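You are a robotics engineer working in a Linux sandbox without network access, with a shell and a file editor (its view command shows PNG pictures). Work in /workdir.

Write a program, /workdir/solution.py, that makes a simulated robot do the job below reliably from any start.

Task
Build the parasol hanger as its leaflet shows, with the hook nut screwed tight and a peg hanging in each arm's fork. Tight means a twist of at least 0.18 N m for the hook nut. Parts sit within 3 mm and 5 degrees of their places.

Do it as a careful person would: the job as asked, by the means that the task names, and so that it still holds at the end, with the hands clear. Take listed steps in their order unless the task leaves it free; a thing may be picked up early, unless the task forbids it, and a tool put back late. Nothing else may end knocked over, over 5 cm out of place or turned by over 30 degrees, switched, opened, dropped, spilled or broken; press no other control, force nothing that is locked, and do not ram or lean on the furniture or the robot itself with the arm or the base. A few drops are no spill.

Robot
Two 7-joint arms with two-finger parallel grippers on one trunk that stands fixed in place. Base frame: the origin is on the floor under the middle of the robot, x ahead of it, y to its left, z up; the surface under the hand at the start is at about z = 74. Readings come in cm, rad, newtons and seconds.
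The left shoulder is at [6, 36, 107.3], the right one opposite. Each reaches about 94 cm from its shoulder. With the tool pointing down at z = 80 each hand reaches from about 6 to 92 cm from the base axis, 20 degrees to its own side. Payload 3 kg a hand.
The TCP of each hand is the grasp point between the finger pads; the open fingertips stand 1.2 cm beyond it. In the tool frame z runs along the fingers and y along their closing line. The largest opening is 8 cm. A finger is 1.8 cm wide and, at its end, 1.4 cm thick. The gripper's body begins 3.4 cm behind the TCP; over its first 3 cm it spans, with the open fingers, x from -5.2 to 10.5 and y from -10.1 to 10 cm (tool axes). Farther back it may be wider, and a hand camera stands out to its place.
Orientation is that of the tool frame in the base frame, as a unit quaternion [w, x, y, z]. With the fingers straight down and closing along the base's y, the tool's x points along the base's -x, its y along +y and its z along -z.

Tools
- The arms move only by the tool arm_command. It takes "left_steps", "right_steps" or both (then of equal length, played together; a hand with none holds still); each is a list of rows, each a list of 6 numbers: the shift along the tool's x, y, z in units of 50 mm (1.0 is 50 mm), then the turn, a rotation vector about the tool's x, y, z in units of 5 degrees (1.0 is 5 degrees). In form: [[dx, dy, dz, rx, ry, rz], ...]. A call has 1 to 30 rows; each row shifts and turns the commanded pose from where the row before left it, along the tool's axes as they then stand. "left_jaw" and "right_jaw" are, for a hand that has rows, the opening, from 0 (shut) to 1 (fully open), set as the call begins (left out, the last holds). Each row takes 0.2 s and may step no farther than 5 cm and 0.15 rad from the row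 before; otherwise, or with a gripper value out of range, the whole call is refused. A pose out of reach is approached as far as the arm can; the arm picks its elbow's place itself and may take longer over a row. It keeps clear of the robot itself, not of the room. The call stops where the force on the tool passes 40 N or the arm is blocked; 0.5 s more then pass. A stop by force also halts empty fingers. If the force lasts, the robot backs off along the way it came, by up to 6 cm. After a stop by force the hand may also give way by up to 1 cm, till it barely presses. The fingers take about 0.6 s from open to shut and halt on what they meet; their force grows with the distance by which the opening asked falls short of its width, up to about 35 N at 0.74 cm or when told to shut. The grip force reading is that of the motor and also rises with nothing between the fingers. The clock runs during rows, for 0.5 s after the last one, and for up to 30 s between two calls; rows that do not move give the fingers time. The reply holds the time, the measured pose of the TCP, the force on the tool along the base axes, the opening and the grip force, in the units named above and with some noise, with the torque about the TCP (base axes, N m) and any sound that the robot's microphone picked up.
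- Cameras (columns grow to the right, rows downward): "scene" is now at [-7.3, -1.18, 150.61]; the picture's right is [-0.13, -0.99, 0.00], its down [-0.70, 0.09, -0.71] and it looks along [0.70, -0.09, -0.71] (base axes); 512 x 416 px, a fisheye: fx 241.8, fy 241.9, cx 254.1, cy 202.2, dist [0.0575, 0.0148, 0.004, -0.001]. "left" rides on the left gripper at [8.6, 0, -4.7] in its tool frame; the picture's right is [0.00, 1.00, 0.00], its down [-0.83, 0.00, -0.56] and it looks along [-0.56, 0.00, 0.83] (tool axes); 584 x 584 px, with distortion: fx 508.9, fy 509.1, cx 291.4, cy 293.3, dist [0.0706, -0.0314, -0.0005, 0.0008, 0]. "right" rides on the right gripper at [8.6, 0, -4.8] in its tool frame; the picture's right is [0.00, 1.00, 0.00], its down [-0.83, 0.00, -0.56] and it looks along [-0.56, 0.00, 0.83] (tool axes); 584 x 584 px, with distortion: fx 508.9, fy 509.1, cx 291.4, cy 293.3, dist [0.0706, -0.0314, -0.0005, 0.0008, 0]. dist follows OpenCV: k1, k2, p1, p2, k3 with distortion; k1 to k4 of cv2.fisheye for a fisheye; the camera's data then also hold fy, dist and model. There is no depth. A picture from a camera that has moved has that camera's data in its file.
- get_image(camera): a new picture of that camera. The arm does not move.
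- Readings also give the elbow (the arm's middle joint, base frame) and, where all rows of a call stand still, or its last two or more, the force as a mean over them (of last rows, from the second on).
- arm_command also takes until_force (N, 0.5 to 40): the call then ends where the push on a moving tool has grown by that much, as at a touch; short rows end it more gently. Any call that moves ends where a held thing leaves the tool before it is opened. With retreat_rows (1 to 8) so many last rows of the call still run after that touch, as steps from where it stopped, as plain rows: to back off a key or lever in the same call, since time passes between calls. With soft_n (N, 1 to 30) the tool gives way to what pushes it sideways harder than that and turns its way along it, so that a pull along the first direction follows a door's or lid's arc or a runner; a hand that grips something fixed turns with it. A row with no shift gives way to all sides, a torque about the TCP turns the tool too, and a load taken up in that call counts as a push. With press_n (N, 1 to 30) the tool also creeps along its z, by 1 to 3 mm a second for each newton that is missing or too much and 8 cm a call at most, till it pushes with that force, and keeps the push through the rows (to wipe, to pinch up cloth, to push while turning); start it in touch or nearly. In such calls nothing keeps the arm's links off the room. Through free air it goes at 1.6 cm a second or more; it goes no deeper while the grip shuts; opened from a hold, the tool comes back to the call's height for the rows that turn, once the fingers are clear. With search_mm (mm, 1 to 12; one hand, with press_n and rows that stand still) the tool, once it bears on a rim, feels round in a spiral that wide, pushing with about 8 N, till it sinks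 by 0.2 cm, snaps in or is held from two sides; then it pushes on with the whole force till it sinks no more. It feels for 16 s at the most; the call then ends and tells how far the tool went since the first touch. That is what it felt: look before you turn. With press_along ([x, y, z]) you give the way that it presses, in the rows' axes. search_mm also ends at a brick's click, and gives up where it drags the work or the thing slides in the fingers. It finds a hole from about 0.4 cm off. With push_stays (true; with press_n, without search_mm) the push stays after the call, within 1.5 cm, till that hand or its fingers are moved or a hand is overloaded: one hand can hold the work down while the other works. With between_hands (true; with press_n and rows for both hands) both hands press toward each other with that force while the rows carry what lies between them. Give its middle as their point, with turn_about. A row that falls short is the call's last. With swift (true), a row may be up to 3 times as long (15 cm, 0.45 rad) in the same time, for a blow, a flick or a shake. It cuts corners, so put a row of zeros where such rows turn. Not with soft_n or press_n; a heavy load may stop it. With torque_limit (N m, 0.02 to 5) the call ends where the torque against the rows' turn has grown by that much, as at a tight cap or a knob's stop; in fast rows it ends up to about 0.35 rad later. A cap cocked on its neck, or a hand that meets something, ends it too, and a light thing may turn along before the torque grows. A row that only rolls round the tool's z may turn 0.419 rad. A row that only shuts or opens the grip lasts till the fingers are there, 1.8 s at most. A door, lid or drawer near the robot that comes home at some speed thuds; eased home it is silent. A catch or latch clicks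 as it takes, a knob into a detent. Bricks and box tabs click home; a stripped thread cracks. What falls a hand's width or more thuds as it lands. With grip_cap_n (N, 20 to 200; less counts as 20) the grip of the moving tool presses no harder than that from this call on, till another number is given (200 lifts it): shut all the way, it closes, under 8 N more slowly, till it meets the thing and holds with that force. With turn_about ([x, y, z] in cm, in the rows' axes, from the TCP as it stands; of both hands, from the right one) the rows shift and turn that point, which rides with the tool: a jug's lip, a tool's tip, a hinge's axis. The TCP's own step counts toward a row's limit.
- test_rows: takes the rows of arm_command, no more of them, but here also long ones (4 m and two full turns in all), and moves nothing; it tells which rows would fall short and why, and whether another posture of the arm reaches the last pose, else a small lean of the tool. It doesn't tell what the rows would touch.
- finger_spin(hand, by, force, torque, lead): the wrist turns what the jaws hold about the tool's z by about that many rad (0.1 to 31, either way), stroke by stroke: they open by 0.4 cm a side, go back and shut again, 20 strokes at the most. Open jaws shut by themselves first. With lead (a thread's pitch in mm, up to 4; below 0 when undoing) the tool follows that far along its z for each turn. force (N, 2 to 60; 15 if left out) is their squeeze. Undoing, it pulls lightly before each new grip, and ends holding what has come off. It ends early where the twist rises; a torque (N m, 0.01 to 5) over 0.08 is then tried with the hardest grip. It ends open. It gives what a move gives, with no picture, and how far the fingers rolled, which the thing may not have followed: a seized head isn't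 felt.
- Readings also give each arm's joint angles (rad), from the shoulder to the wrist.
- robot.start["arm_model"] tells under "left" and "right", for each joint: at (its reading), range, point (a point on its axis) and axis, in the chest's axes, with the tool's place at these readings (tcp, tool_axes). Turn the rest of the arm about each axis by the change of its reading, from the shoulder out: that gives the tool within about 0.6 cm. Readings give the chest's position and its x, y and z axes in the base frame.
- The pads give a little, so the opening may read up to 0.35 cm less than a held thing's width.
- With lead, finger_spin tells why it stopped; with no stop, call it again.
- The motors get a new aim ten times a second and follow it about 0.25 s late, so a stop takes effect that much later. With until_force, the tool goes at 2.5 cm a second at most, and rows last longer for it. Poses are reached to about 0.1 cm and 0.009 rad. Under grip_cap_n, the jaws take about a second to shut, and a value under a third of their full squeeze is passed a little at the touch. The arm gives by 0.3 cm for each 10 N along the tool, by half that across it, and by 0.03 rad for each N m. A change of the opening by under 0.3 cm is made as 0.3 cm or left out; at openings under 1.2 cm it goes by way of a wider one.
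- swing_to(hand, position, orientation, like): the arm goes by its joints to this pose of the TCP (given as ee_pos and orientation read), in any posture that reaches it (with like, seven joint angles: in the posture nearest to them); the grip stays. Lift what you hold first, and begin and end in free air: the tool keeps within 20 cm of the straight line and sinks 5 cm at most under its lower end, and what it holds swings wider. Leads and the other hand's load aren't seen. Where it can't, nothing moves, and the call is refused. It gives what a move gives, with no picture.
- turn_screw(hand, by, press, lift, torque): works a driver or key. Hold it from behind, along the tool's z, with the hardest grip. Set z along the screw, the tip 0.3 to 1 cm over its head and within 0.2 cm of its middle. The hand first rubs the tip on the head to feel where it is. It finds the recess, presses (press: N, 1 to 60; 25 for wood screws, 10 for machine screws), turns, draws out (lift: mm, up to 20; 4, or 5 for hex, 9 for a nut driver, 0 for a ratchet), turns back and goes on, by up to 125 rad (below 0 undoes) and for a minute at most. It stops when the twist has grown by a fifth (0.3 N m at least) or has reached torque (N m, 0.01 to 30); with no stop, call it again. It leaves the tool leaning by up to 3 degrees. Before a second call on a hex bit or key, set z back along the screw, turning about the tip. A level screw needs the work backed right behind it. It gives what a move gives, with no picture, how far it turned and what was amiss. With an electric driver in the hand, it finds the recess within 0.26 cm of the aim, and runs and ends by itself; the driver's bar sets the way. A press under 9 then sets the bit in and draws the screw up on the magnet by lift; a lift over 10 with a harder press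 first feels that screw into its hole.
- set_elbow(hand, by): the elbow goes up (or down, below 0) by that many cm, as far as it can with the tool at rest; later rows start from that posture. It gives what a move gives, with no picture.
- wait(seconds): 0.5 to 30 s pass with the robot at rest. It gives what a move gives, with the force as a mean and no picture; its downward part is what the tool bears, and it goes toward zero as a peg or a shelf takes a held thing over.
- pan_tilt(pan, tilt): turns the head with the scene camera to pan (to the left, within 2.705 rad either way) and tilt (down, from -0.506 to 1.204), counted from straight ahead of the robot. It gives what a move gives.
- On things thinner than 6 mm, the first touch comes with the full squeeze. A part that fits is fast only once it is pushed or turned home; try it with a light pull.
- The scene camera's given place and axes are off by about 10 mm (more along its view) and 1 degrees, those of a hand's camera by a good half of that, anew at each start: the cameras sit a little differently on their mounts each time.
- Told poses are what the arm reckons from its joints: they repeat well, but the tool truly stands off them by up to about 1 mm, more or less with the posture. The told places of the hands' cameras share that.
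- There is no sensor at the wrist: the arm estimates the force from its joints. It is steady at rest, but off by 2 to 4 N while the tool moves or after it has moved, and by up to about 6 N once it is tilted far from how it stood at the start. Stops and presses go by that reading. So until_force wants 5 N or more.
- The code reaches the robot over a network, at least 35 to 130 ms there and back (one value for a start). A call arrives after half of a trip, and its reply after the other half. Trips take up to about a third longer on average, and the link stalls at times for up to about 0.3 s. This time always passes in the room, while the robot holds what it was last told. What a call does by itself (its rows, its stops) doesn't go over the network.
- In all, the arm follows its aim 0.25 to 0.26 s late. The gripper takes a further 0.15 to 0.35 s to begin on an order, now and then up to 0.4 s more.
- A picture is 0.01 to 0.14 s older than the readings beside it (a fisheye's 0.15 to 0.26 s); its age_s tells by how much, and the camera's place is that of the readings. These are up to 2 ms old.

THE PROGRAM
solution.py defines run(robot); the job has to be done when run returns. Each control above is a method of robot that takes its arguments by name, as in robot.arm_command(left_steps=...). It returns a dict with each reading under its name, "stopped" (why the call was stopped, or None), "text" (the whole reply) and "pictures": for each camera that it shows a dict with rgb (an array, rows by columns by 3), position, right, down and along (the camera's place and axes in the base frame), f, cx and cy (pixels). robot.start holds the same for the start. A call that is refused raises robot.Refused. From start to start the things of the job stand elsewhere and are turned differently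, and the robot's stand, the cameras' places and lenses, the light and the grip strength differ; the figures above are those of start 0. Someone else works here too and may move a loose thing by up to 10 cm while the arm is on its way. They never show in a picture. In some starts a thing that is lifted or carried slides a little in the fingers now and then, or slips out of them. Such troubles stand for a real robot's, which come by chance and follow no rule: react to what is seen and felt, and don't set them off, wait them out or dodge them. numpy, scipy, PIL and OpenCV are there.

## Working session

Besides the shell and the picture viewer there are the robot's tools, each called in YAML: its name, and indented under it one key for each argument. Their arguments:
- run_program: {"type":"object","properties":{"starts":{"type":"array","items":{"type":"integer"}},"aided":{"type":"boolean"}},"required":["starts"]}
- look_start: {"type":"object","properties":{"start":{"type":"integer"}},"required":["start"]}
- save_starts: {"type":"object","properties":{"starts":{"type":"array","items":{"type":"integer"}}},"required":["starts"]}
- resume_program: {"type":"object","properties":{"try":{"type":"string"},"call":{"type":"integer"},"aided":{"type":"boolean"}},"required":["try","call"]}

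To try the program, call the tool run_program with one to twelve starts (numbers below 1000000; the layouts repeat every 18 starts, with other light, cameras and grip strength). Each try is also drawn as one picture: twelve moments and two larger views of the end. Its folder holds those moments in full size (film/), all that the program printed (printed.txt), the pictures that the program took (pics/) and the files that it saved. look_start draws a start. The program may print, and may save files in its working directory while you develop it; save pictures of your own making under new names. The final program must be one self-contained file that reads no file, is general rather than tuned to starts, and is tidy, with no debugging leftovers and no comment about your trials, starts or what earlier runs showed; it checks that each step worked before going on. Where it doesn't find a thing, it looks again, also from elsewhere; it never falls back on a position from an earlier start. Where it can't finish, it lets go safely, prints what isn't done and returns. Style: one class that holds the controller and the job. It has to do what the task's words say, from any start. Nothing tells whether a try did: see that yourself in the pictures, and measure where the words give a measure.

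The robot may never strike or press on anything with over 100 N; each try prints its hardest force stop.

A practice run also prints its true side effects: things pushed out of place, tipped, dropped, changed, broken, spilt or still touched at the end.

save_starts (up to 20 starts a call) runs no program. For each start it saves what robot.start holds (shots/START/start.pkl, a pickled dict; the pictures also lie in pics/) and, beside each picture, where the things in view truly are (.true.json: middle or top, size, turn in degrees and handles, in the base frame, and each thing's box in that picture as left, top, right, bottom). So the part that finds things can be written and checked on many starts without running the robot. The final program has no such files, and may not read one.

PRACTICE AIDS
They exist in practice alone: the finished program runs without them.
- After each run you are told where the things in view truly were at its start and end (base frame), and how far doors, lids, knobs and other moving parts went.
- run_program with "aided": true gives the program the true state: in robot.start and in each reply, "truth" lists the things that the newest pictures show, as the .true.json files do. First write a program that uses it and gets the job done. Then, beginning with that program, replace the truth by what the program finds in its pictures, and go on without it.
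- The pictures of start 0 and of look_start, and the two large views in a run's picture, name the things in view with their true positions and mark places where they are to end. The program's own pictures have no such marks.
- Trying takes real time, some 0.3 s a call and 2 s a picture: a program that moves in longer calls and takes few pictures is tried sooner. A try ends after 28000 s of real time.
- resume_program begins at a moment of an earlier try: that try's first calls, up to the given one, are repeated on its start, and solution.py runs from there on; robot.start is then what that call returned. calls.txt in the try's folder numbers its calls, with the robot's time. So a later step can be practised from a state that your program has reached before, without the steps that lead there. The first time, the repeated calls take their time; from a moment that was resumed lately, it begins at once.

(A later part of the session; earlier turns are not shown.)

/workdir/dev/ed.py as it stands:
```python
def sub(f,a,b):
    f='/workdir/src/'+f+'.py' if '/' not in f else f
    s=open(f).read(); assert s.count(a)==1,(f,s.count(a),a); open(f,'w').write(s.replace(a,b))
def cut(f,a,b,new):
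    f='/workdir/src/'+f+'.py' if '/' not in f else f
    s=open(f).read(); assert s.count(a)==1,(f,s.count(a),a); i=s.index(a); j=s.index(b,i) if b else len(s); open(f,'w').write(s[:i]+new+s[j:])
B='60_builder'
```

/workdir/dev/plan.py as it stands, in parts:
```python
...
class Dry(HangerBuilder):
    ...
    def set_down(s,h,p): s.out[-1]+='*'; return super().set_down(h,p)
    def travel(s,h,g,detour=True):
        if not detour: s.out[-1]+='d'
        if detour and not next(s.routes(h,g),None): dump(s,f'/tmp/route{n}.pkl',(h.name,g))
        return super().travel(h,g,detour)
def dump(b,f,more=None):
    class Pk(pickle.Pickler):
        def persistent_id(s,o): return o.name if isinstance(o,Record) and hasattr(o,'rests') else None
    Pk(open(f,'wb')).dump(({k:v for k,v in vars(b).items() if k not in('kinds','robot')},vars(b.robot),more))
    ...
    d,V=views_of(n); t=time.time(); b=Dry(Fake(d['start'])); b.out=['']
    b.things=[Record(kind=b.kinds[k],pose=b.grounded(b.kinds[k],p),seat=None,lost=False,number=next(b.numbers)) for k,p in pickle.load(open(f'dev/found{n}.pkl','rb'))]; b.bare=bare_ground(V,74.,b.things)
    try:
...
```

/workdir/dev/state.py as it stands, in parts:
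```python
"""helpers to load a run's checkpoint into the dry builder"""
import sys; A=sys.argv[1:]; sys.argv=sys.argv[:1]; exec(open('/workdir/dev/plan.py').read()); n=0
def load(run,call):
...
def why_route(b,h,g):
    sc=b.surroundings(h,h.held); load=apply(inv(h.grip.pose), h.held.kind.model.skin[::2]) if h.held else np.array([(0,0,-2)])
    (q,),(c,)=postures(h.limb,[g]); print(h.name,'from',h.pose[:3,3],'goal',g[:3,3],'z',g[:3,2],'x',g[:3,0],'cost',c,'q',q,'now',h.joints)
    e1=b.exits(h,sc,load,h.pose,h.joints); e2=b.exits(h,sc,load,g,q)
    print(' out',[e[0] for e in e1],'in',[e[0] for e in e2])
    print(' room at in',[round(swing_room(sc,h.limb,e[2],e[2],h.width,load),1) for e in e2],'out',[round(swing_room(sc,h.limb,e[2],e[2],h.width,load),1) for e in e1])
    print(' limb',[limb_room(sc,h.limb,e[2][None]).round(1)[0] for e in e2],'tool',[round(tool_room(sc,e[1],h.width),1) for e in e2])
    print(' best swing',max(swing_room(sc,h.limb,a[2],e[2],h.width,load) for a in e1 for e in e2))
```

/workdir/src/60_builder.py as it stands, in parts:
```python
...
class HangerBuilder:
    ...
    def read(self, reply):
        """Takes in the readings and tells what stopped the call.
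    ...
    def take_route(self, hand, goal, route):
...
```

```bash
cd /workdir; python3 - <<'E'
exec(open('/workdir/dev/ed.py').read())
cut('/workdir/dev/plan.py','    def travel(s,h,g','def dump(','''    def take_route(s,h,g,r):
        if g is not s.goal: s.out[-1]+='d'; dump(s,f'/tmp/route{n}.pkl',(h.name,s.goal))
        return super().take_route(h,g,r)
''')
sub('/workdir/dev/plan.py','lost=False,','lost=False,misses=0,')
for f in('route','state'):
    s=open(f'/workdir/dev/{f}.py').read().replace('h.width,load)','h.width,load,0)'); open(f'/workdir/dev/{f}.py','w').write(s)
E
export OMP_NUM_THREADS=1 OPENBLAS_NUM_THREADS=1; (python3 dev/plan.py 0 1 2 3 4 5 6 7 8 > /tmp/p1 2>&1 & python3 dev/plan.py 9 10 11 12 13 14 15 16 17 > /tmp/p2 2>&1; wait); cat /tmp/p1 /tmp/p2
```

```text
0.7433278560638428
Traceback (most recent call last):
  File "/workdir/dev/plan.py", line 50, in <module>
    if name in('post','hub'): b.clear_way()
                              ~~~~~~~~~~~^^
  File "/workdir/dev/all.py", line 1592, in clear_way
    self.restage(picks)
    ~~~~~~~~~~~~^^^^^^^
  File "/workdir/dev/all.py", line 1573, in restage
    self.set_down(self.fetch(plan, spots), spots)
                  ~~~~~~~~~~^^^^^^^^^^^^^
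  File "/workdir/dev/plan.py", line 32, in fetch
    s.out.append(f"{p.thing.kind.name[:2]}{p.hand.name[0].upper()}{'>' if p.passing else ''}{'~' if apart(p.grip.pose,p.grip.entry)[1]>3 else ''}{p.cost:.0f}"); return super().fetch(p,seats)
                                                                                                                                                                        ~~~~~~~~~~~~~^^^^^^^^^
  File "/workdir/dev/all.py", line 1395, in fetch
    self.grasp(plan.hand, plan.thing, plan.grip, LIFT[-1])
    ~~~~~~~~~~^^^^^^^^^^^^^^^^^^^^^^^^^^^^^^^^^^^^^^^^^^^^
  File "/workdir/dev/plan.py", line 28, in grasp
    def grasp(s,h,t,g,o): s.robot.want=g.width-.1; return super().grasp(h,t,g,o)
                                                          ~~~~~~~~~~~~~^^^^^^^^^
  File "/workdir/dev/all.py", line 1372, in grasp
    thing.pose = self.grounded(kind, result.pose, unit(apply(result.pose, kind.model.middle) - view.camera[:3, 3]))
                                                                                               ^^^^^^^^^^^
AttributeError: 'NoneType' object has no attribute 'camera'
0.9154019355773926
Traceback (most recent call last):
  File "/workdir/dev/plan.py", line 50, in <module>
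    if name in('post','hub'): b.clear_way()
                              ~~~~~~~~~~~^^
  File "/workdir/dev/all.py", line 1592, in clear_way
    self.restage(picks)
    ~~~~~~~~~~~~^^^^^^^
  File "/workdir/dev/all.py", line 1573, in restage
    self.set_down(self.fetch(plan, spots), spots)
                  ~~~~~~~~~~^^^^^^^^^^^^^
  File "/workdir/dev/plan.py", line 32, in fetch
    s.out.append(f"{p.thing.kind.name[:2]}{p.hand.name[0].upper()}{'>' if p.passing else ''}{'~' if apart(p.grip.pose,p.grip.entry)[1]>3 else ''}{p.cost:.0f}"); return super().fetch(p,seats)
                                                                                                                                                                        ~~~~~~~~~~~~~^^^^^^^^^
  File "/workdir/dev/all.py", line 1395, in fetch
    self.grasp(plan.hand, plan.thing, plan.grip, LIFT[-1])
    ~~~~~~~~~~^^^^^^^^^^^^^^^^^^^^^^^^^^^^^^^^^^^^^^^^^^^^
  File "/workdir/dev/plan.py", line 28, in grasp
    def grasp(s,h,t,g,o): s.robot.want=g.width-.1; return super().grasp(h,t,g,o)
                                                          ~~~~~~~~~~~~~^^^^^^^^^
  File "/workdir/dev/all.py", line 1372, in grasp
    thing.pose = self.grounded(kind, result.pose, unit(apply(result.pose, kind.model.middle) - view.camera[:3, 3]))
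                                                                                               ^^^^^^^^^^^
AttributeError: 'NoneType' object has no attribute 'camera'
```

```bash
cd /workdir; ls; wc -l src/*; cat dev/plan.py; cat dev/wrap.py; cat dev/build.sh
```

```text
dev
pics
runs
shots
solution.py
src
start0
v
   84 src/00_head.py
   89 src/10_solids.py
   56 src/20_parts.py
  210 src/30_vision.py
  113 src/35_search.py
  114 src/38_kinds.py
   70 src/40_limbs.py
  136 src/45_room.py
  807 src/60_builder.py
 1679 total
"""kinematic dry run of the planner on the surveyed layouts"""
__name__='x'; exec(open('dev/det.py').read())
import os
class Fake:
    class Refused(Exception): pass
    def __init__(s,start):
        s.start=start; chest=frame(start['chest position'],np.transpose(start['chest axes']))
        s.L={h:make_limb(start['arm_model'][h],chest) for h in('left','right')}; s.q={h:s.L[h].at.copy() for h in s.L}; s.T={h:s.L[h].tool for h in s.L}; s.w={h:8 for h in s.L}; s.short=0
    def reply(s):
        r=dict(stopped=None,text='',t=0)
        for h in s.L:
            *x,w=Rotation.from_matrix(s.T[h][:3,:3]).as_quat()
            r.update({h+'_orientation':[w,*x],h+'_ee_pos':s.T[h][:3,3],h+'_joint angles':s.q[h],h+'_gripper_width':s.w[h],h+'_force':[0,0,0],h+'_ft_torque':[0,0,0]})
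        return r
    def wait(s,**k): return s.reply()
    def swing_to(s,hand,position,orientation,like):
        s.T[hand]=frame(position,Rotation.from_quat([*orientation[1:],orientation[0]]).as_matrix()); s.q[hand]=np.array(like); return s.reply()
    def arm_command(s,**k):
        for h in s.L:
            for r in k.get(h+'_steps',[]): s.T[h]=s.T[h]@shift(*(5*np.array(r[:3])))@twist(np.radians(5)*np.array(r[3:]))
            if h+'_steps' in k:
                q,ok=solve_joints(s.L[h],s.T[h][None],s.q[h][None],20); s.q[h]=q[0]; s.short+=not ok[0]
            if h+'_jaw' in k: s.w[h]=8*k[h+'_jaw'] or s.want
        return s.reply()
class Dry(HangerBuilder):
    def look(s,h): return None
    def measure(s,t,*a,**k): return Record(pose=t.pose,support=1,count=100,covariance=1e-4*np.eye(6))
    def grasp(s,h,t,g,o): s.robot.want=g.width-.1; return super().grasp(h,t,g,o)
    def measure_load(s,*a): pass
    def tighten(s,h): pass
    def fetch(s,p,seats):
        s.out.append(f"{p.thing.kind.name[:2]}{p.hand.name[0].upper()}{'>' if p.passing else ''}{'~' if apart(p.grip.pose,p.grip.entry)[1]>3 else ''}{p.cost:.0f}"); return super().fetch(p,seats)
    def set_down(s,h,p): s.out[-1]+='*'; return super().set_down(h,p)
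    def take_route(s,h,g,r):
        if g is not s.goal: s.out[-1]+='d'; dump(s,f'/tmp/route{n}.pkl',(h.name,s.goal))
        return super().take_route(h,g,r)
def dump(b,f,more=None):
    class Pk(pickle.Pickler):
        def persistent_id(s,o): return o.name if isinstance(o,Record) and hasattr(o,'rests') else None
    Pk(open(f,'wb')).dump(({k:v for k,v in vars(b).items() if k not in('kinds','robot')},vars(b.robot),more))
def undump(f):
    class Up(pickle.Unpickler):
        def persistent_load(s,n): return K[n]
    v,r,more=Up(open(f,'rb')).load(); b=Dry.__new__(Dry); vars(b).update(v); b.kinds=K; b.robot=Fake.__new__(Fake); vars(b.robot).update(r); return b,more
for n in map(int,sys.argv[1:]):
    d,V=views_of(n); t=time.time(); b=Dry(Fake(d['start'])); b.out=['']
    b.things=[Record(kind=b.kinds[k],pose=b.grounded(b.kinds[k],p),seat=None,lost=False,misses=0,number=next(b.numbers)) for k,p in pickle.load(open(f'dev/found{n}.pkl','rb'))]; b.bare=bare_ground(V,74.,b.things)
    try:
        for name in STEPS:
            if name in('post','hub'): b.clear_way()
            while b.of_kind(name,False) and len(b.out)<40: b.add(name)
    except RuntimeError as e:
        dump(b,f'/tmp/fail{n}.pkl',name)
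        import traceback; b.out.append(str([f.name+str(f.lineno) for f in traceback.extract_tb(e.__traceback__)][2:]))
        b.out.append('FAIL '+str(e)+str([t.pose[:3,3].round() for t in b.of_kind(name,False)]))
    print(n,' '.join(b.out),f'{time.time()-t:.0f}s short',b.robot.short,flush=True)
    if os.environ.get('WHY') and 'FAIL' in b.out[-1]:
        for th in b.of_kind(name,False):
            sc=b.scene([th]); print('  ',name,th.pose[:3,3].round(),'head',round(heading(th.pose[:3,0])),'picks',len(b.carrying_picks(th)),'spots',len(b.spots(th,np.eye(4))))
            rows=[]
            for h in b.hands:
                G=th.kind.grips+carrying_grips(th,74.,SKEWS[::3])
                for gi,g in enumerate(G):
                    W=np.array(backed_off([o@th.pose@g.entry for o in [np.eye(4),*LIFT]])); q,c=postures(h.limb,W[:1])
                    if not np.isfinite(c[0]): continue
                    q,ok=solve_joints(h.limb,W,np.tile(q,(5,1)),20)
                    tr=np.array([tool_room(sc,w,g.opening) for w in W]); lr=limb_room(sc,h.limb,q)
                    rows.append((min(tr.min(),lr.min())-5*(not ok.all()),h.name,gi<len(th.kind.grips),round(angle_between(W[0][:3,2],-Z)),round(heading(W[0][:3,0])),tr.round(1),lr.round(1),ok.all()))
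            for r in sorted(rows,key=lambda r:-r[0])[:2]: print('      ',*r[1:])


# ================= development wrapper (not part of the final program)
import pickle, time, base64, zlib, traceback, warnings
warnings.simplefilter('ignore')
LOG = None
def log(*a):
    print(*a, file=LOG, flush=True)
def P(T):
    return '[%.2f %.2f %.2f|%.1f %.1f %.1f]' % (*T[:3, 3], *Rotation.from_matrix(T[:3, :3]).as_euler('xyz', True))
class Proxy:
    def __init__(s, r): s.r = r; s.start = r.start; s.Refused = r.Refused; s.n = CALL0; s.pic = 0; s.truth = {}; s.t = 0
    def __getattr__(s, name):
        def f(**k):
            try: r = getattr(s.r, name)(**k)
            except s.r.Refused as e: log('   REFUSED', name, e); raise
            s.n += 1
            for t in r.get('truth') or []: s.truth[t['name'], tuple(t['centre'])] = t
            if name == 'get_image': s.pic += 1; s.last = r; log('   #%d pic' % s.n, k['camera']); return r
            s.t = r['t']
            h = k.get('hand') or ('left' if 'left_steps' in k else 'right' if 'right_steps' in k else s.h); s.h = h
            o = {a: b for a, b in k.items() if a not in ('hand', 'position', 'orientation', 'like', 'seconds') and 'steps' not in a}
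            n = len(k.get(h + '_steps', []))
            extra = [l for l in r['text'].split('\n') if not l.startswith(('t:', 'left_', 'right_', 'chest', 'head', 'truth', 'left joints', 'right joints'))]
            log('   #%d %.1f' % (s.n, r['t']), name[:5], h[0], n or '', o or '', r[h + '_ee_pos'], 'F', r[h + '_force'], 'Tz', r[h + '_ft_torque'][2], 'w', r[h + '_gripper_width'], r['stopped'] or '', __import__('re').sub(r'stops so far: \d+, the hardest at \d+ N', '', ' '.join(extra))[:260],
                'dq %.2f' % np.abs(np.array(k['like']) - r[h + '_joint angles']).max() if 'like' in k else '')
            return r
        return f
def describe(x):
    if isinstance(x, np.ndarray) and x.shape == (4, 4): return P(x)
    if isinstance(x, Record):
        if hasattr(x, 'limb'): return x.name
        if hasattr(x, 'support'): return 'fit%s sup %.2f n%d sd %s' % (P(x.pose), x.support, x.count, np.round(np.sqrt(x.covariance.diagonal()) * [1, 1, 1, 57, 57, 57], 2))
        if hasattr(x, 'passing'): return 'plan(%s %s %s cost %.1f %s)' % (describe(x.thing), x.hand.name, P(x.grip.pose), x.cost, x.passing and (P(x.passing.grip.pose), P(x.passing.meeting)))
        if hasattr(x, 'lost'): return x.kind.name + P(x.pose)
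        if hasattr(x, 'opening'): return 'grip' + P(x.pose)
        if hasattr(x, 'offset'): return 'seat' + P(x.parent.pose @ x.offset)
    if isinstance(x, tuple) and len(x) == 3 and np.isscalar(x[0]): return '%.2f %.2f %.1f' % x
    if isinstance(x, (list, tuple)): return '(%d)' % len(x)
    if isinstance(x, Record): return ''
    return str(x)[:50]
def traced(name):
    f = getattr(HangerBuilder, name)
    def g(self, *a, **k):
        t = time.process_time()
        if name not in QUIET: log('>', name, *map(describe, a))
        th = a[0].held if name == 'measure_load' else a[0] if a else ''
        before, pose0 = describe(th), getattr(th, 'pose', None)
        r = f(self, *a, **k)
        if name in QUIET and name != 'look': log(' =', name, before, '->', describe(r), '%.1fs' % (time.process_time() - t))
        if name in ('measure', 'measure_load') and DUMP:
            FITS.append(dict(call=self.robot.n, kind=th.kind.name, before=pose0, pose=r.pose, support=r.support, spread=a[2] if name == 'measure' else None,
                             others=[(o.kind.name, o.pose) for o in self.things if o is not th and not o.lost], views=[a[1].serial], held=name != 'measure'))
        if name == 'take_stock': log('   STOCK table %.2f' % self.table, *[describe(t) + ('*' if t.seat else '') for t in self.things])
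        if name == 'look' and DUMP:
            r.serial = len(VIEWS); p = self.robot.last['pictures'][a[0].name]
            VIEWS.append(dict(call=self.robot.n, hand=a[0].name, tool=r.tool, mount=a[0].mount, width=a[0].width, truth=self.robot.last.get('truth'), pic={**p, 'rgb': cv2.imencode('.png', p['rgb'])[1]}))
        return r
    setattr(HangerBuilder, name, g)
FITS, VIEWS, DUMP, MISHAPS = [], [], True, []
QUIET = ('measure', 'measure_load', 'direct_plan', 'passing_plan', 'look', 'line_up', 'misplacement')
for _n in QUIET + ('calibrate', 'take_stock', 'put_aside', 'survey', 'grasp', 'release', 'insert', 'set_down', 'add', 'restage', 'tighten', 'settle', 'feel', 'hand_over', 'push_home', 'confirm', 'clear_way', 'inspect'):
    if hasattr(HangerBuilder, _n): traced(_n)
def save_state(b):
    class Pk(pickle.Pickler):
        def persistent_id(s, o):
            return o.name if isinstance(o, Record) and hasattr(o, 'rests') else None
    with open('state_%d.pkl' % b.robot.n, 'wb') as f: Pk(f).dump({k: v for k, v in vars(b).items() if k not in ('robot', 'kinds')})
    log('CHECKPOINT', b.robot.n)
def load_state(b, data):
    import io
    class Up(pickle.Unpickler):
        def persistent_load(s, n): return b.kinds[n]
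    vars(b).update(Up(io.BytesIO(data)).load())
def checkpointed(name):
    f = getattr(HangerBuilder, name)
    def g(self, *a, **k):
        save_state(self)
        if STOP and self.robot.t > STOP: raise KeyboardInterrupt
        return f(self, *a, **k)
    setattr(HangerBuilder, name, g)
checkpointed('work')
_print = print
def print(*a, **k):
    if not k: log('!!!', *a); MISHAPS.append(a[0])
    else: _print(*a, **k)
    if not k and len(MISHAPS) > 5 and len(set(MISHAPS[-6:])) <= 2 and STOP: raise KeyboardInterrupt
def run(robot):
    global LOG
    LOG = open('log.txt', 'w'); t0 = time.time()
    try:
        if STATE:
            b = HangerBuilder.__new__(HangerBuilder); b.robot = Proxy(robot); b.kinds = make_kinds()
            load_state(b, zlib.decompress(base64.b64decode(STATE)))
            b.robot.h = 'left'
            for t in b.things:
                if t.seat and not hasattr(t.seat, 'home'): t.seat.home, t.seat.tries = True, 1
            for h in b.hands: h.aim = getattr(h, 'aim', np.eye(4))
            b.read(b.robot.wait(seconds=0.5))
            RESUME(b)
        else:
            b = HangerBuilder(Proxy(robot)); b.robot.h = 'left'; MAIN(b)
    except BaseException:
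        log(traceback.format_exc()); _print(traceback.format_exc().strip().split('\n')[-1][:150])
    log('END real %.0f cpu %.0f' % (time.time() - t0, time.process_time()))
    for t in b.things: log('  ', describe(t), t.seat is not None, t.lost, t.seat and t.seat.home)
    pickle.dump(dict(fits=FITS, views=VIEWS), open('dump.pkl', 'wb'))
def MAIN(b): b.build()
def RESUME(b): b.build()
#!/bin/bash
# usage: build.sh final | build.sh [STOP_T] [RUN_DIR CALL] ; dev/extra.py is appended when present
cd /workdir
cat src/*.py > solution.py
[ "$1" = final ] && exit
python - "$@" <<'PY'
import sys,base64,zlib,os
a=sys.argv[1:]; stop=float(a[0]) if a else 0
st=base64.b64encode(zlib.compress(open(f'runs/{a[1]}/state_{a[2]}.pkl','rb').read())).decode() if len(a)>2 else ''
open('solution.py','a').write(f'\nSTOP={stop}\nCALL0={a[2] if st else 0}\nSTATE={st!r}\n'+open('dev/wrap.py').read()+(open('dev/extra.py').read() if os.path.exists('dev/extra.py') else ''))
PY
```

```bash
cd /workdir; cat src/60_builder.py | sed -n 1,420p
```

```text
# ---------------------------------------------------------------- the controller and the job

STEPS = ("post", "hub", "arm", "disc", "nut", "peg")    # the leaflet's order
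SURVEY = ((44, 42, 0), (80, 42, 180), (80, 14, 180), (61, 14, -90), (44, 14, 0))    # x, y to the hand's side, heading
SURVEY_SHIFTS = ((0, 0), (-4, -5), (2, 6), (-9, 2))
SURVEY_HEIGHT = 52
LIFT = [shift(z=3.5), shift(z=7)]
EXIT_LENGTHS = (1, 2, 4, 6, 8, 10.5, 13, 16, 19, 22.5, 26)
EMPTY = 0.2    # fingers that shut to less than this hold nothing
NUT_TWIST = 0.45    # N m: well above what counts as tight, and well below what turns the foot
NUT_LEAD = 0.0625    # for each half turn
NUT_LAG = 10    # degrees by which the fingers run ahead of a nut that resists
PATIENCE = 30    # rounds of work without a newly seated part before the job is given up


def camera_pose(picture):
    return frame(picture["position"], np.column_stack([picture["right"], picture["down"], picture["along"]]))


def overhead(x, y, z, angle):
    """The pose of a camera that looks straight down."""
    return frame((x, y, z), turn(Z, angle)[:3, :3] @ np.column_stack([Y, X, -Z]))


def agrees(result, thing):
    """Whether a fit shows a thing about where it is thought to be."""
    return (result.support > thing.kind.proof and apart(result.pose, thing.pose)[0] < 1.5
            and angle_between(result.pose[:3, 2], thing.pose[:3, 2]) < 15)


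class HangerBuilder:
    """Keeps a model of the table, plans each part's way to its seat and moves the two arms."""

    def __init__(self, robot):
        self.robot = robot
        self.kinds = make_kinds()
        self.things = []
        self.numbers = iter(range(10 ** 6))
        self.goal, self.failed = np.eye(4), []    # the end of the latest route, and those after which something went wrong
        self.surveys = 0
        self.table = 74.0
        self.bare = np.zeros(GROUND.shape[:2])
        start = robot.start
        chest = frame(start["chest position"], np.transpose(start["chest axes"]))
        self.hands = []
        for name, side in (("left", 1), ("right", -1)):
            limb = make_limb(start["arm_model"][name], chest)
            mount = inv(limb.tool) @ camera_pose(start["pictures"][name])
            self.hands.append(Record(name=name, side=side, limb=limb, told=mount, mount=mount, held=None, aim=np.eye(4),
                                     rest=shift(28, 50 * side, 116) @ turn(Y, 180)))
        self.read(start)

    # ------------------------------------------------------------ moving

    def read(self, reply):
        """Takes in the readings and tells what stopped the call.

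        A hand's aim is its commanded pose, which the hand follows but for a little sticking.
        """
        for hand in self.hands:
            w, *xyz = reply[hand.name + "_orientation"]
            hand.pose = frame(reply[hand.name + "_ee_pos"], Rotation.from_quat([*xyz, w]).as_matrix())
            hand.joints = np.array(reply[hand.name + "_joint angles"])
            hand.width = reply[hand.name + "_gripper_width"]
            hand.twist = reply[hand.name + "_ft_torque"][2]
            if reply.get("stopped") or not close(hand.aim, hand.pose, 2, 8):
                hand.aim = hand.pose
            if hand.held:
                hand.held.pose = hand.pose @ inv(hand.grip.pose)
        for hand in self.hands:
            if hand.held and hand.width < EMPTY:
                thing, hand.held = hand.held, None
                self.lose(thing, f"slipped out of the {hand.name} hand")
            if hand.held and hand.width < hand.grip.width - 0.45:
                hand.grip.width = hand.width
                raise RuntimeError(f"the {hand.held.kind.name} is slipping in the {hand.name} hand")
        return reply.get("stopped")

    def lose(self, thing, how):
        thing.lost = True
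        raise RuntimeError(f"the {thing.kind.name} {how}")

    def follow(self, hand, poses, **options):
        """Goes through tool poses, a row for each, and tells whether the hand got to the last."""
        rows = []
        for pose in poses:
            step = inv(hand.aim) @ pose
            row = np.round([*(step[:3, 3] / 5), *(np.degrees(rotvec_of(step)) / 5)], 3)
            hand.aim = hand.aim @ shift(*(5 * row[:3])) @ twist(np.radians(5 * row[3:]))
            rows.append(row.tolist())
        stopped = self.read(self.robot.arm_command(**{hand.name + "_steps": rows}, **options))
        return not stopped and close(hand.pose, poses[-1], 0.6, 3)

    def move(self, hand, goal, step=4.0, **options):
        """Goes straight to a tool pose, by rows of about that step, and tells whether the hand got there."""
        distance, angle = apart(hand.aim, goal)
        count = min(int(max(distance / step, angle / 7)) + 1, 30)
        return self.follow(hand, [blend(hand.aim, goal, (k + 1) / count) for k in range(count)], **options)

    def set_jaws(self, hand, opening):
        self.move(hand, hand.aim, **{hand.name + "_jaw": opening / 8})

    def swing(self, hand, tool, joints, splits=3):
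        """Goes to a pose by the joints; a swing that the robot finds too wide is made in halves."""
        *xyz, w = Rotation.from_matrix(tool[:3, :3]).as_quat()
        try:
            reply = self.robot.swing_to(hand=hand.name, position=list(tool[:3, 3]), orientation=[w, *xyz], like=list(joints))
        except self.robot.Refused:
            if not splits:
                raise
            midway = (hand.joints + joints) / 2
            self.swing(hand, forward(hand.limb, midway)[0][0], midway, splits - 1)
            return self.swing(hand, tool, joints, splits - 1)
        hand.aim = tool
        if self.read(reply):
            raise RuntimeError(f"the {hand.name} arm was stopped on its way: {reply['stopped']}")

    def scene(self, without=(), extra=(), holder=HOLDER_HEIGHT):
        """The points that a hand has to keep clear of."""
        points = [apply(thing.pose, thing.kind.model.skin) for thing in self.things
                  if (thing.seat or not thing.lost) and not any(thing is other for other in without)]
        return Record(tree=cKDTree(np.vstack([[(0, 0, 0)], *points, *extra])), table=self.table, bare=self.bare, holder=holder)

    def surroundings(self, hand, thing, holder=HOLDER_HEIGHT):
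        """The scene for a hand that handles a thing, with the other hand in it."""
        other = self.other(hand)
        return self.scene([thing], [apply(other.pose, hand_points(other.width))], holder)

    def exits(self, hand, scene, load, pose, joints):
        """A tool pose and those that lie clear of it, straight up or back along the fingers, with their postures."""
        def room(tool):
            return min(tool_room(scene, tool, hand.width), scene.tree.query(apply(tool, load), distance_upper_bound=3)[0].min() - 0.5)

        least, ends = min(room(pose) - 0.05, 0), [(0, pose, joints)]
        for direction in [Z, -pose[:3, 2]][:1 + (pose[2, 2] > -0.995)]:
            tools = list(takewhile(lambda tool: room(tool) > least, (shift(*(length * direction)) @ pose for length in EXIT_LENGTHS)))
            if len(tools) > 2:
                angles, reached = solve_joints(hand.limb, np.array(tools[2::2]), [joints] * len(tools[2::2]), 20)
                ends += compress(zip(EXIT_LENGTHS[2::2], tools[2::2], angles), np.cumprod(reached))
        return ends

    def route(self, hand, goal, margin):
        """The shortest route to a tool pose that keeps a margin: a straight way out, a swing and a straight way in."""
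        scene = self.surroundings(hand, hand.held)
        load = apply(inv(hand.grip.pose), hand.held.kind.model.skin[::2]) if hand.held else np.array([(0, 0, -2)])
        outs = self.exits(hand, scene, load, hand.pose, hand.joints)
        for swings in ((0,), (-0.8, -1.6), (0.8, 1.6)):
            (posture,), (cost,) = postures(hand.limb, [goal], swings)
            pairs = product(outs, self.exits(hand, scene, load, goal, posture) if np.isfinite(cost) else [])
            for (_, out, first), (_, into, last) in sorted(pairs, key=lambda pair: pair[0][0] + pair[1][0]):
                if swing_room(scene, hand.limb, first, last, hand.width, load, margin) > margin:
                    return out, into, last
        return None

    def travel(self, hand, goal):
        """Takes a hand and its load to a tool pose, clear of everything; by way of the open air if it has to."""
        self.goal, route = goal, self.route(hand, goal, 2)
        if not route:
            open_air = shift(45, 25 * hand.side, self.table + 45) @ turn(Y, 180)
            self.take_route(hand, open_air, self.route(hand, open_air, 2) or self.route(hand, open_air, 0.5))
        self.take_route(hand, goal, route or self.route(hand, goal, 2) or self.route(hand, goal, 0.8))

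    def take_route(self, hand, goal, route):
        if not route:
            raise RuntimeError(f"no clear route for the {hand.name} hand")
        out, into, joints = route
        if apart(hand.pose, out)[0] > 1 and not self.move(hand, out):
            raise RuntimeError(f"the {hand.name} hand met something as it drew back")
        self.swing(hand, into, joints)
        length = apart(into, goal)[0]
        if (length > 5 and not self.move(hand, blend(goal, into, 4 / length), 2.5)
                or length > 1 and not self.move(hand, goal, 0.5, until_force=10)):
            raise RuntimeError(f"the {hand.name} hand met something on its way in")

    def other(self, hand):
        return self.hands[hand is self.hands[0]]

    def park(self, hand):
        if apart(hand.pose, hand.rest)[0] > 2:
            self.travel(hand, hand.rest)

    # ------------------------------------------------------------ seeing

    def look(self, hand):
        self.read(self.robot.wait(seconds=0.5))
        picture = self.robot.get_image(camera=hand.name)["pictures"][hand.name]
        hand.pose = camera_pose(picture) @ inv(hand.told)
        camera = hand.pose @ hand.mount
        view = make_view(picture, camera, [(finger_model(each.width), inv(camera) @ each.pose)
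                                           for each in self.hands if each is hand or each.held])
        view.hand, view.tool = hand, hand.pose
        return view

    def look_down(self, hand, x, y, angles, height=SURVEY_HEIGHT):
        """A view from above a place, at the first of those headings that the arm can take."""
        self.park(self.other(hand))
        tools = [overhead(x, y, self.table + height, angle) @ inv(hand.mount) for angle in angles]
        for tool, cost in zip(tools, postures(hand.limb, tools)[1]):
            if np.isfinite(cost):
                self.travel(hand, tool)
                return [self.look(hand)]
        return []

    def remount(self, hand, mount, views):
        hand.mount = mount
        for view in views:
            if view.hand is hand:
                view.camera, view.hidden = view.tool @ mount, [(model, inv(mount)) for model, _ in view.hidden]

    def survey(self):
        """Views of the whole table, each time from other places."""
        dx, dy = SURVEY_SHIFTS[self.surveys % len(SURVEY_SHIFTS)]
        self.surveys += 1
        for hand in self.hands:
            self.set_jaws(hand, 8)
        return [view for hand in self.hands for x, y, angle in SURVEY
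                for view in self.look_down(hand, x + dx, (y + dy) * hand.side - 3, [angle * hand.side + k for k in (0, 45, -45)])]

    def calibrate(self):
        """Surveys the table and finds how the cameras truly sit: by the finger pads, then by the foot."""
        views = self.survey()
        foot = self.kinds["foot"]
        guesses = search(views, Record(**{**vars(foot), "proof": 0.1}), foot.rests, 1, self.table, [])
        if not guesses:
            raise RuntimeError("the foot is nowhere to be seen")
        x, y, _ = guesses[0][:3, 3]
        for hand in self.hands[::-1]:
            views += self.look_down(hand, x - 4, y + 4 * hand.side, [90 * hand.side, 0], 42)
            self.set_jaws(hand, 4)
            view = self.look(hand)
            view.camera, view.hidden = hand.told, []
            self.remount(hand, inv(pad_offset(view, hand.width).pose) @ hand.told, views)
            self.set_jaws(hand, 8)
        sightings = []
        for view in views:
            if angle_between(guesses[0][:3, 3] - view.camera[:3, 3], view.camera[:3, 2]) < 32:
                result = fit([view], foot.model, guesses[0], (1.5, 1.5, 1, 0.5, 0.5, 5), reach=24)
                if result.support > 0.4:
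                    sightings.append((view, apply(inv(view.camera), result.pose[:3, 3]), result.covariance[:3, :3]))

        def mounts(state):
            return {hand.name: twist(rotvec, (PAD_CORNER[0], 0, PAD_CORNER[2])) @ hand.mount
                    for hand, rotvec in zip(self.hands, state[3:].reshape(2, 3))}

        def misfit(state):
            mount = mounts(state)
            return np.concatenate([state[3:] / 0.01] + [
                np.linalg.cholesky(inv(spread + 0.04 ** 2 * np.eye(3))).T @ (apply(view.tool @ mount[view.hand.name], seen) - state[:3])
                for view, seen, spread in sightings])

        state = least_squares(misfit, np.r_[guesses[0][:3, 3], np.zeros(6)], loss="soft_l1", f_scale=2).x
        for hand, mount in zip(self.hands, mounts(state).values()):
            self.remount(hand, mount, views)
        self.table = state[2]
        return views

    def of_kind(self, name, seated=None):
        return [thing for thing in self.things if thing.kind.name == name and seated in (None, thing.seat is not None)]

    def grounded(self, kind, pose, way=-Z):
        """A measured pose, slid along a way onto the table if it comes nearer to it than any holder would let it."""
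        gap = apply(pose, kind.model.corners)[:, 2].min() - self.table
        return shift(*(-gap * way / min(way[2], -0.5))) @ pose if gap < 0.42 else pose

    def seen(self, thing, views):
        """Whether views show a thing where it is thought to be."""
        results = (self.measure(thing, view, (0.4, 0.4, 0.4, 2, 2, 4))
                   for view in best_views(views, apply(thing.pose, thing.kind.model.middle), 4))
        return any(result.count > 30 and agrees(result, thing) for result in results)

    def find_foot(self, foot, views):
        """Follows the foot, with all that stands on it, to where views show it."""
        for pose in search(views, foot.kind, foot.kind.rests, 1, self.table, []):
            self.put(foot, min((pose @ turn(Z, angle) for angle in (0, 90, 180, 270)), key=lambda twin: apart(twin, foot.pose)[1]))
            foot.lost = False

    def check_hanger(self, views):
        """Marks as lost the parts that have left their seats, and no others."""
        for name in STEPS:
            for thing in self.of_kind(name, True):
                thing.lost = thing.seat.parent.lost or (thing.lost or name in ("arm", "peg")) and not self.seen(thing, views)

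    def take_stock(self, views):
        """Checks the hanger against views of the table and finds all loose things anew.

        A part that is missed in its seat stays on the list until it turns up elsewhere. It counts as
        lost, but for every third time: what is nowhere else may be in its seat after all.
        """
        self.things = [thing for thing in self.things if thing.seat or thing.kind.name not in STEPS]
        for foot in self.of_kind("foot"):
            self.find_foot(foot, views)
        self.check_hanger(views)
        missed = [thing for thing in self.things if thing.lost]
        self.things = [thing for thing in self.things if not thing.lost]
        for kind in self.kinds.values():
            for rests in (kind.rests, kind.fallen):
                missing = kind.count - len(self.of_kind(kind.name))
                if missing and kind.name == "leaflet":
                    poses = [find_leaflet(views, kind.model, self.table)]
                else:
                    poses = search(views, kind, rests, missing, self.table, self.things) if missing and rests else []
                self.things += [Record(kind=kind, pose=self.grounded(kind, pose), seat=None, lost=False, misses=0,
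                                       number=next(self.numbers))
                                for pose in poses if pose is not None]
        self.bare = bare_ground(views, self.table, self.things)
        for thing in missed:
            if len(self.of_kind(thing.kind.name)) < thing.kind.count:
                self.things.append(thing)
                thing.misses += 1
                thing.lost = thing.misses % 3 > 0

    def models(self, without):
        return [(thing.kind.model, thing.pose) for thing in self.things if thing is not without and not thing.lost]

    def put(self, thing, pose):
        """Notes a thing's new pose, and those of the parts that sit in it."""
        thing.pose = pose
        for part in self.things:
            if part.seat and part.seat.parent is thing:
                self.put(part, pose @ part.seat.offset)

    def measure(self, thing, view, spread, twins=()):
        """Fits a thing in a view, from where it is thought to be and from look-alike poses."""
        model, others = thing.kind.model, self.models(thing)
        expected = fit([view], model, thing.pose, spread, others, reach=14)
        expected.merit += 0.6
        best = best_of([expected] + [fit([view], model, guess, spread, others) for twin in [np.eye(4), *twins]
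                                     for guess in alignments(view, model, thing.pose @ twin, others, 1.5)])
        return best if best.support > 1.3 * thing.kind.proof else best_of([best, fit([view], model, best.pose, spread, others, reach=14)])

    def track(self, parent, view):
        """Follows a part of the hanger as it gives a little, in a view that may hide much of it."""
        result = self.measure(parent, view, (0.3, 0.3, 0.1, 1, 1, 2))
        if result.count > 100 and result.support < 0.6 * parent.kind.proof:
            self.lose(parent, "is not where it was")
        if result.count > 60 and result.support > parent.kind.proof and close(result.pose, parent.pose, 0.6, 5):
            self.put(parent, result.pose)

    def measure_load(self, hand, view):
        """Finds how the held thing lies between the fingers, where it may have slid or swung."""
        thing, grip, others = hand.held, hand.grip, self.models(hand.held)
        guesses = [hand.pose @ shift(dx, 0, dz) @ turn(Y, angle) @ inv(grip.pose)
                   for (dx, dz), angle in product(((0, 0), (-0.5, 0.3), (0.5, 0.3)), (0, -6, 6, -14, 14, -24, 24, -36, 36))]
        results = [fit([view], thing.kind.model, guess, (0.3, 0.07, 0.3, 1, 6, 2), others, 18, hand.pose, grip.pose[:3, 3])
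                   for guess in guesses + [hand.pose @ inv(grip.entry)]]
        best = best_of([result for result in results if result.count >= 100] or results[:1])
        if best.count >= 100 and best.support > (thing.kind.proof if results[0].count >= 100 else 0.7):
            thing.pose, grip.pose = best.pose, inv(best.pose) @ hand.pose
        return best

    # ------------------------------------------------------------ planning

    def loose(self):
        return [thing for thing in self.things if thing.kind.name in STEPS and thing.seat is None]

    def seats(self, kind):
        """The free seats of a kind, each once for every pose in which the part may sit there."""
        taken = [thing.seat.key for thing in self.of_kind(kind.name, True)]
        return [Record(parent=parent, key=(parent.number, index), offset=offset, way=kind.way, aside=kind.aside,
                       cost=0.0, home=False, tries=0)
                for parent in self.of_kind(kind.parent) for index, offsets in enumerate(kind.seats)
                if (parent.number, index) not in taken for offset in offsets]

    def spots(self, thing, attitude, height=0.0):
        """Seats on the bare table for a thing in that attitude: near the hanger, but out of everything's way."""
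        axis = self.of_kind("foot")[0].pose[:2, 3]
        model, points = thing.kind.model, self.scene([thing]).tree.data
        corners = apply(attitude, model.corners)
        centred = shift(*-apply(attitude, model.middle)[:2], height - corners[:, 2].min()) @ attitude
        regions = cv2.connectedComponents(np.uint8(self.bare > 1.5))[1]
        clear = np.minimum(self.bare * (regions == regions[cells_under(axis[None])]), distance_map(points))
        clear *= np.all([norm(GROUND - hand.rest[:2, 3], axis=2) > 24 for hand in self.hands], axis=0)
        elbow_room = distance_map(points[(points[:, 2] > self.table + 4) | (np.ptp(corners[:, 2]) > 4)])
        options = []
        for cell, angle in product(GROUND[::9, ::9][clear[::9, ::9] > 3], range(0, 360, 45)):
            skin = apply(shift(*cell) @ turn(Z, angle) @ centred, model.skin[::5])
            if clear[cells_under(skin)].min() > 3 and norm(skin[:, :2] - axis, axis=1).min() > 23:
                cost = norm(cell - (axis[0] - 18, axis[1])) / 10 + max(12 - elbow_room[cells_under(skin)].min(), 0) / 2
                options.append(Record(parent=Record(kind=None, pose=shift(*cell, self.table)), key=None,
                                      offset=turn(Z, angle) @ centred, way=LIFT, aside=0, cost=cost))
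        return sorted(options, key=lambda option: option.cost)[:160:3]

    def stations(self, seat, grip):
        """The tool's poses at a seat and along its way."""
        poses = [seat.parent.pose @ offset @ seat.offset @ grip.pose for offset in [np.eye(4), *seat.way]]
        return poses + [shift(*(-seat.aside * unit(poses[-1][:2, 0]))) @ poses[-1]] if seat.aside else poses

    def setbacks(self, tool):
        """What it costs to try again from a tool pose with the fingers as they stood when something went wrong."""
        return 4 * sum(apart(tool, other)[0] < 1.5 and abs(tool[:3, 1] @ other[:3, 1]) > 0.94 for other in self.failed)

    def picks(self, thing, grips, extra=(), without=(), holder=HOLDER_HEIGHT):
        """The hands and grips that can lift a thing past everything and the extra points, cheapest first."""
        if covered(thing, [other for other in self.loose() if other is not thing]):
            return []
        scene, skin = self.scene([thing, *without], extra, holder), thing.kind.model.skin[::3]
        least = min(scene.tree.query(apply(thing.pose, skin))[0].min() - 0.15, 0.3)
        grips = [grip for grip in grips if tool_room(scene, thing.pose @ grip.entry, grip.opening) > 0 and least < scene.tree.query(
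            apply(thing.pose @ grip.entry @ inv(grip.pose), skin), distance_upper_bound=1)[0].min()]
        ways = [backed_off([offset @ thing.pose @ grip.entry for offset in [np.eye(4), *LIFT]]) for grip in grips]
        costs = [grip.cost + self.setbacks(way[-3]) + 3 * meets_holder(scene, way[0], grip.opening) for grip, way in zip(grips, ways)]
        picks = [Record(thing=thing, hand=hand, grip=grip, cost=cost, passing=None) for hand in self.hands if grips
                 for grip, cost in zip(grips, costs + way_costs(scene, hand.limb, ways, [grip.opening for grip in grips]))]
        return sorted((pick for pick in picks if np.isfinite(pick.cost)), key=lambda pick: pick.cost)

    def carrying_picks(self, thing):
        """Any ways to lift a thing: with skewed grips if there is no good one, and with bolder ones if there is none."""
        grips = thing.kind.grips + carrying_grips(thing, self.table)
        picks = self.picks(thing, grips)
        if not picks or picks[0].cost > 6:
            picks += self.picks(thing, carrying_grips(thing, self.table, SKEWS[1:]))
        if not picks:
            grips += carrying_grips(thing, self.table, ASIDES)
            picks = self.picks(thing, [Record(**{**vars(grip), "cost": grip.cost + 10}) for grip in grips], holder=HOLDER_BASE)
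        return sorted(picks, key=lambda pick: pick.cost)

    def trapped(self, thing):
        """Whether the parts that go in before a loose thing will make it hard to lift."""
        pose, ghosts = self.of_kind("foot")[0].pose, []
        for name in STEPS[:min(STEPS.index(thing.kind.name) + (thing.kind.name == "arm"), 3)]:
```

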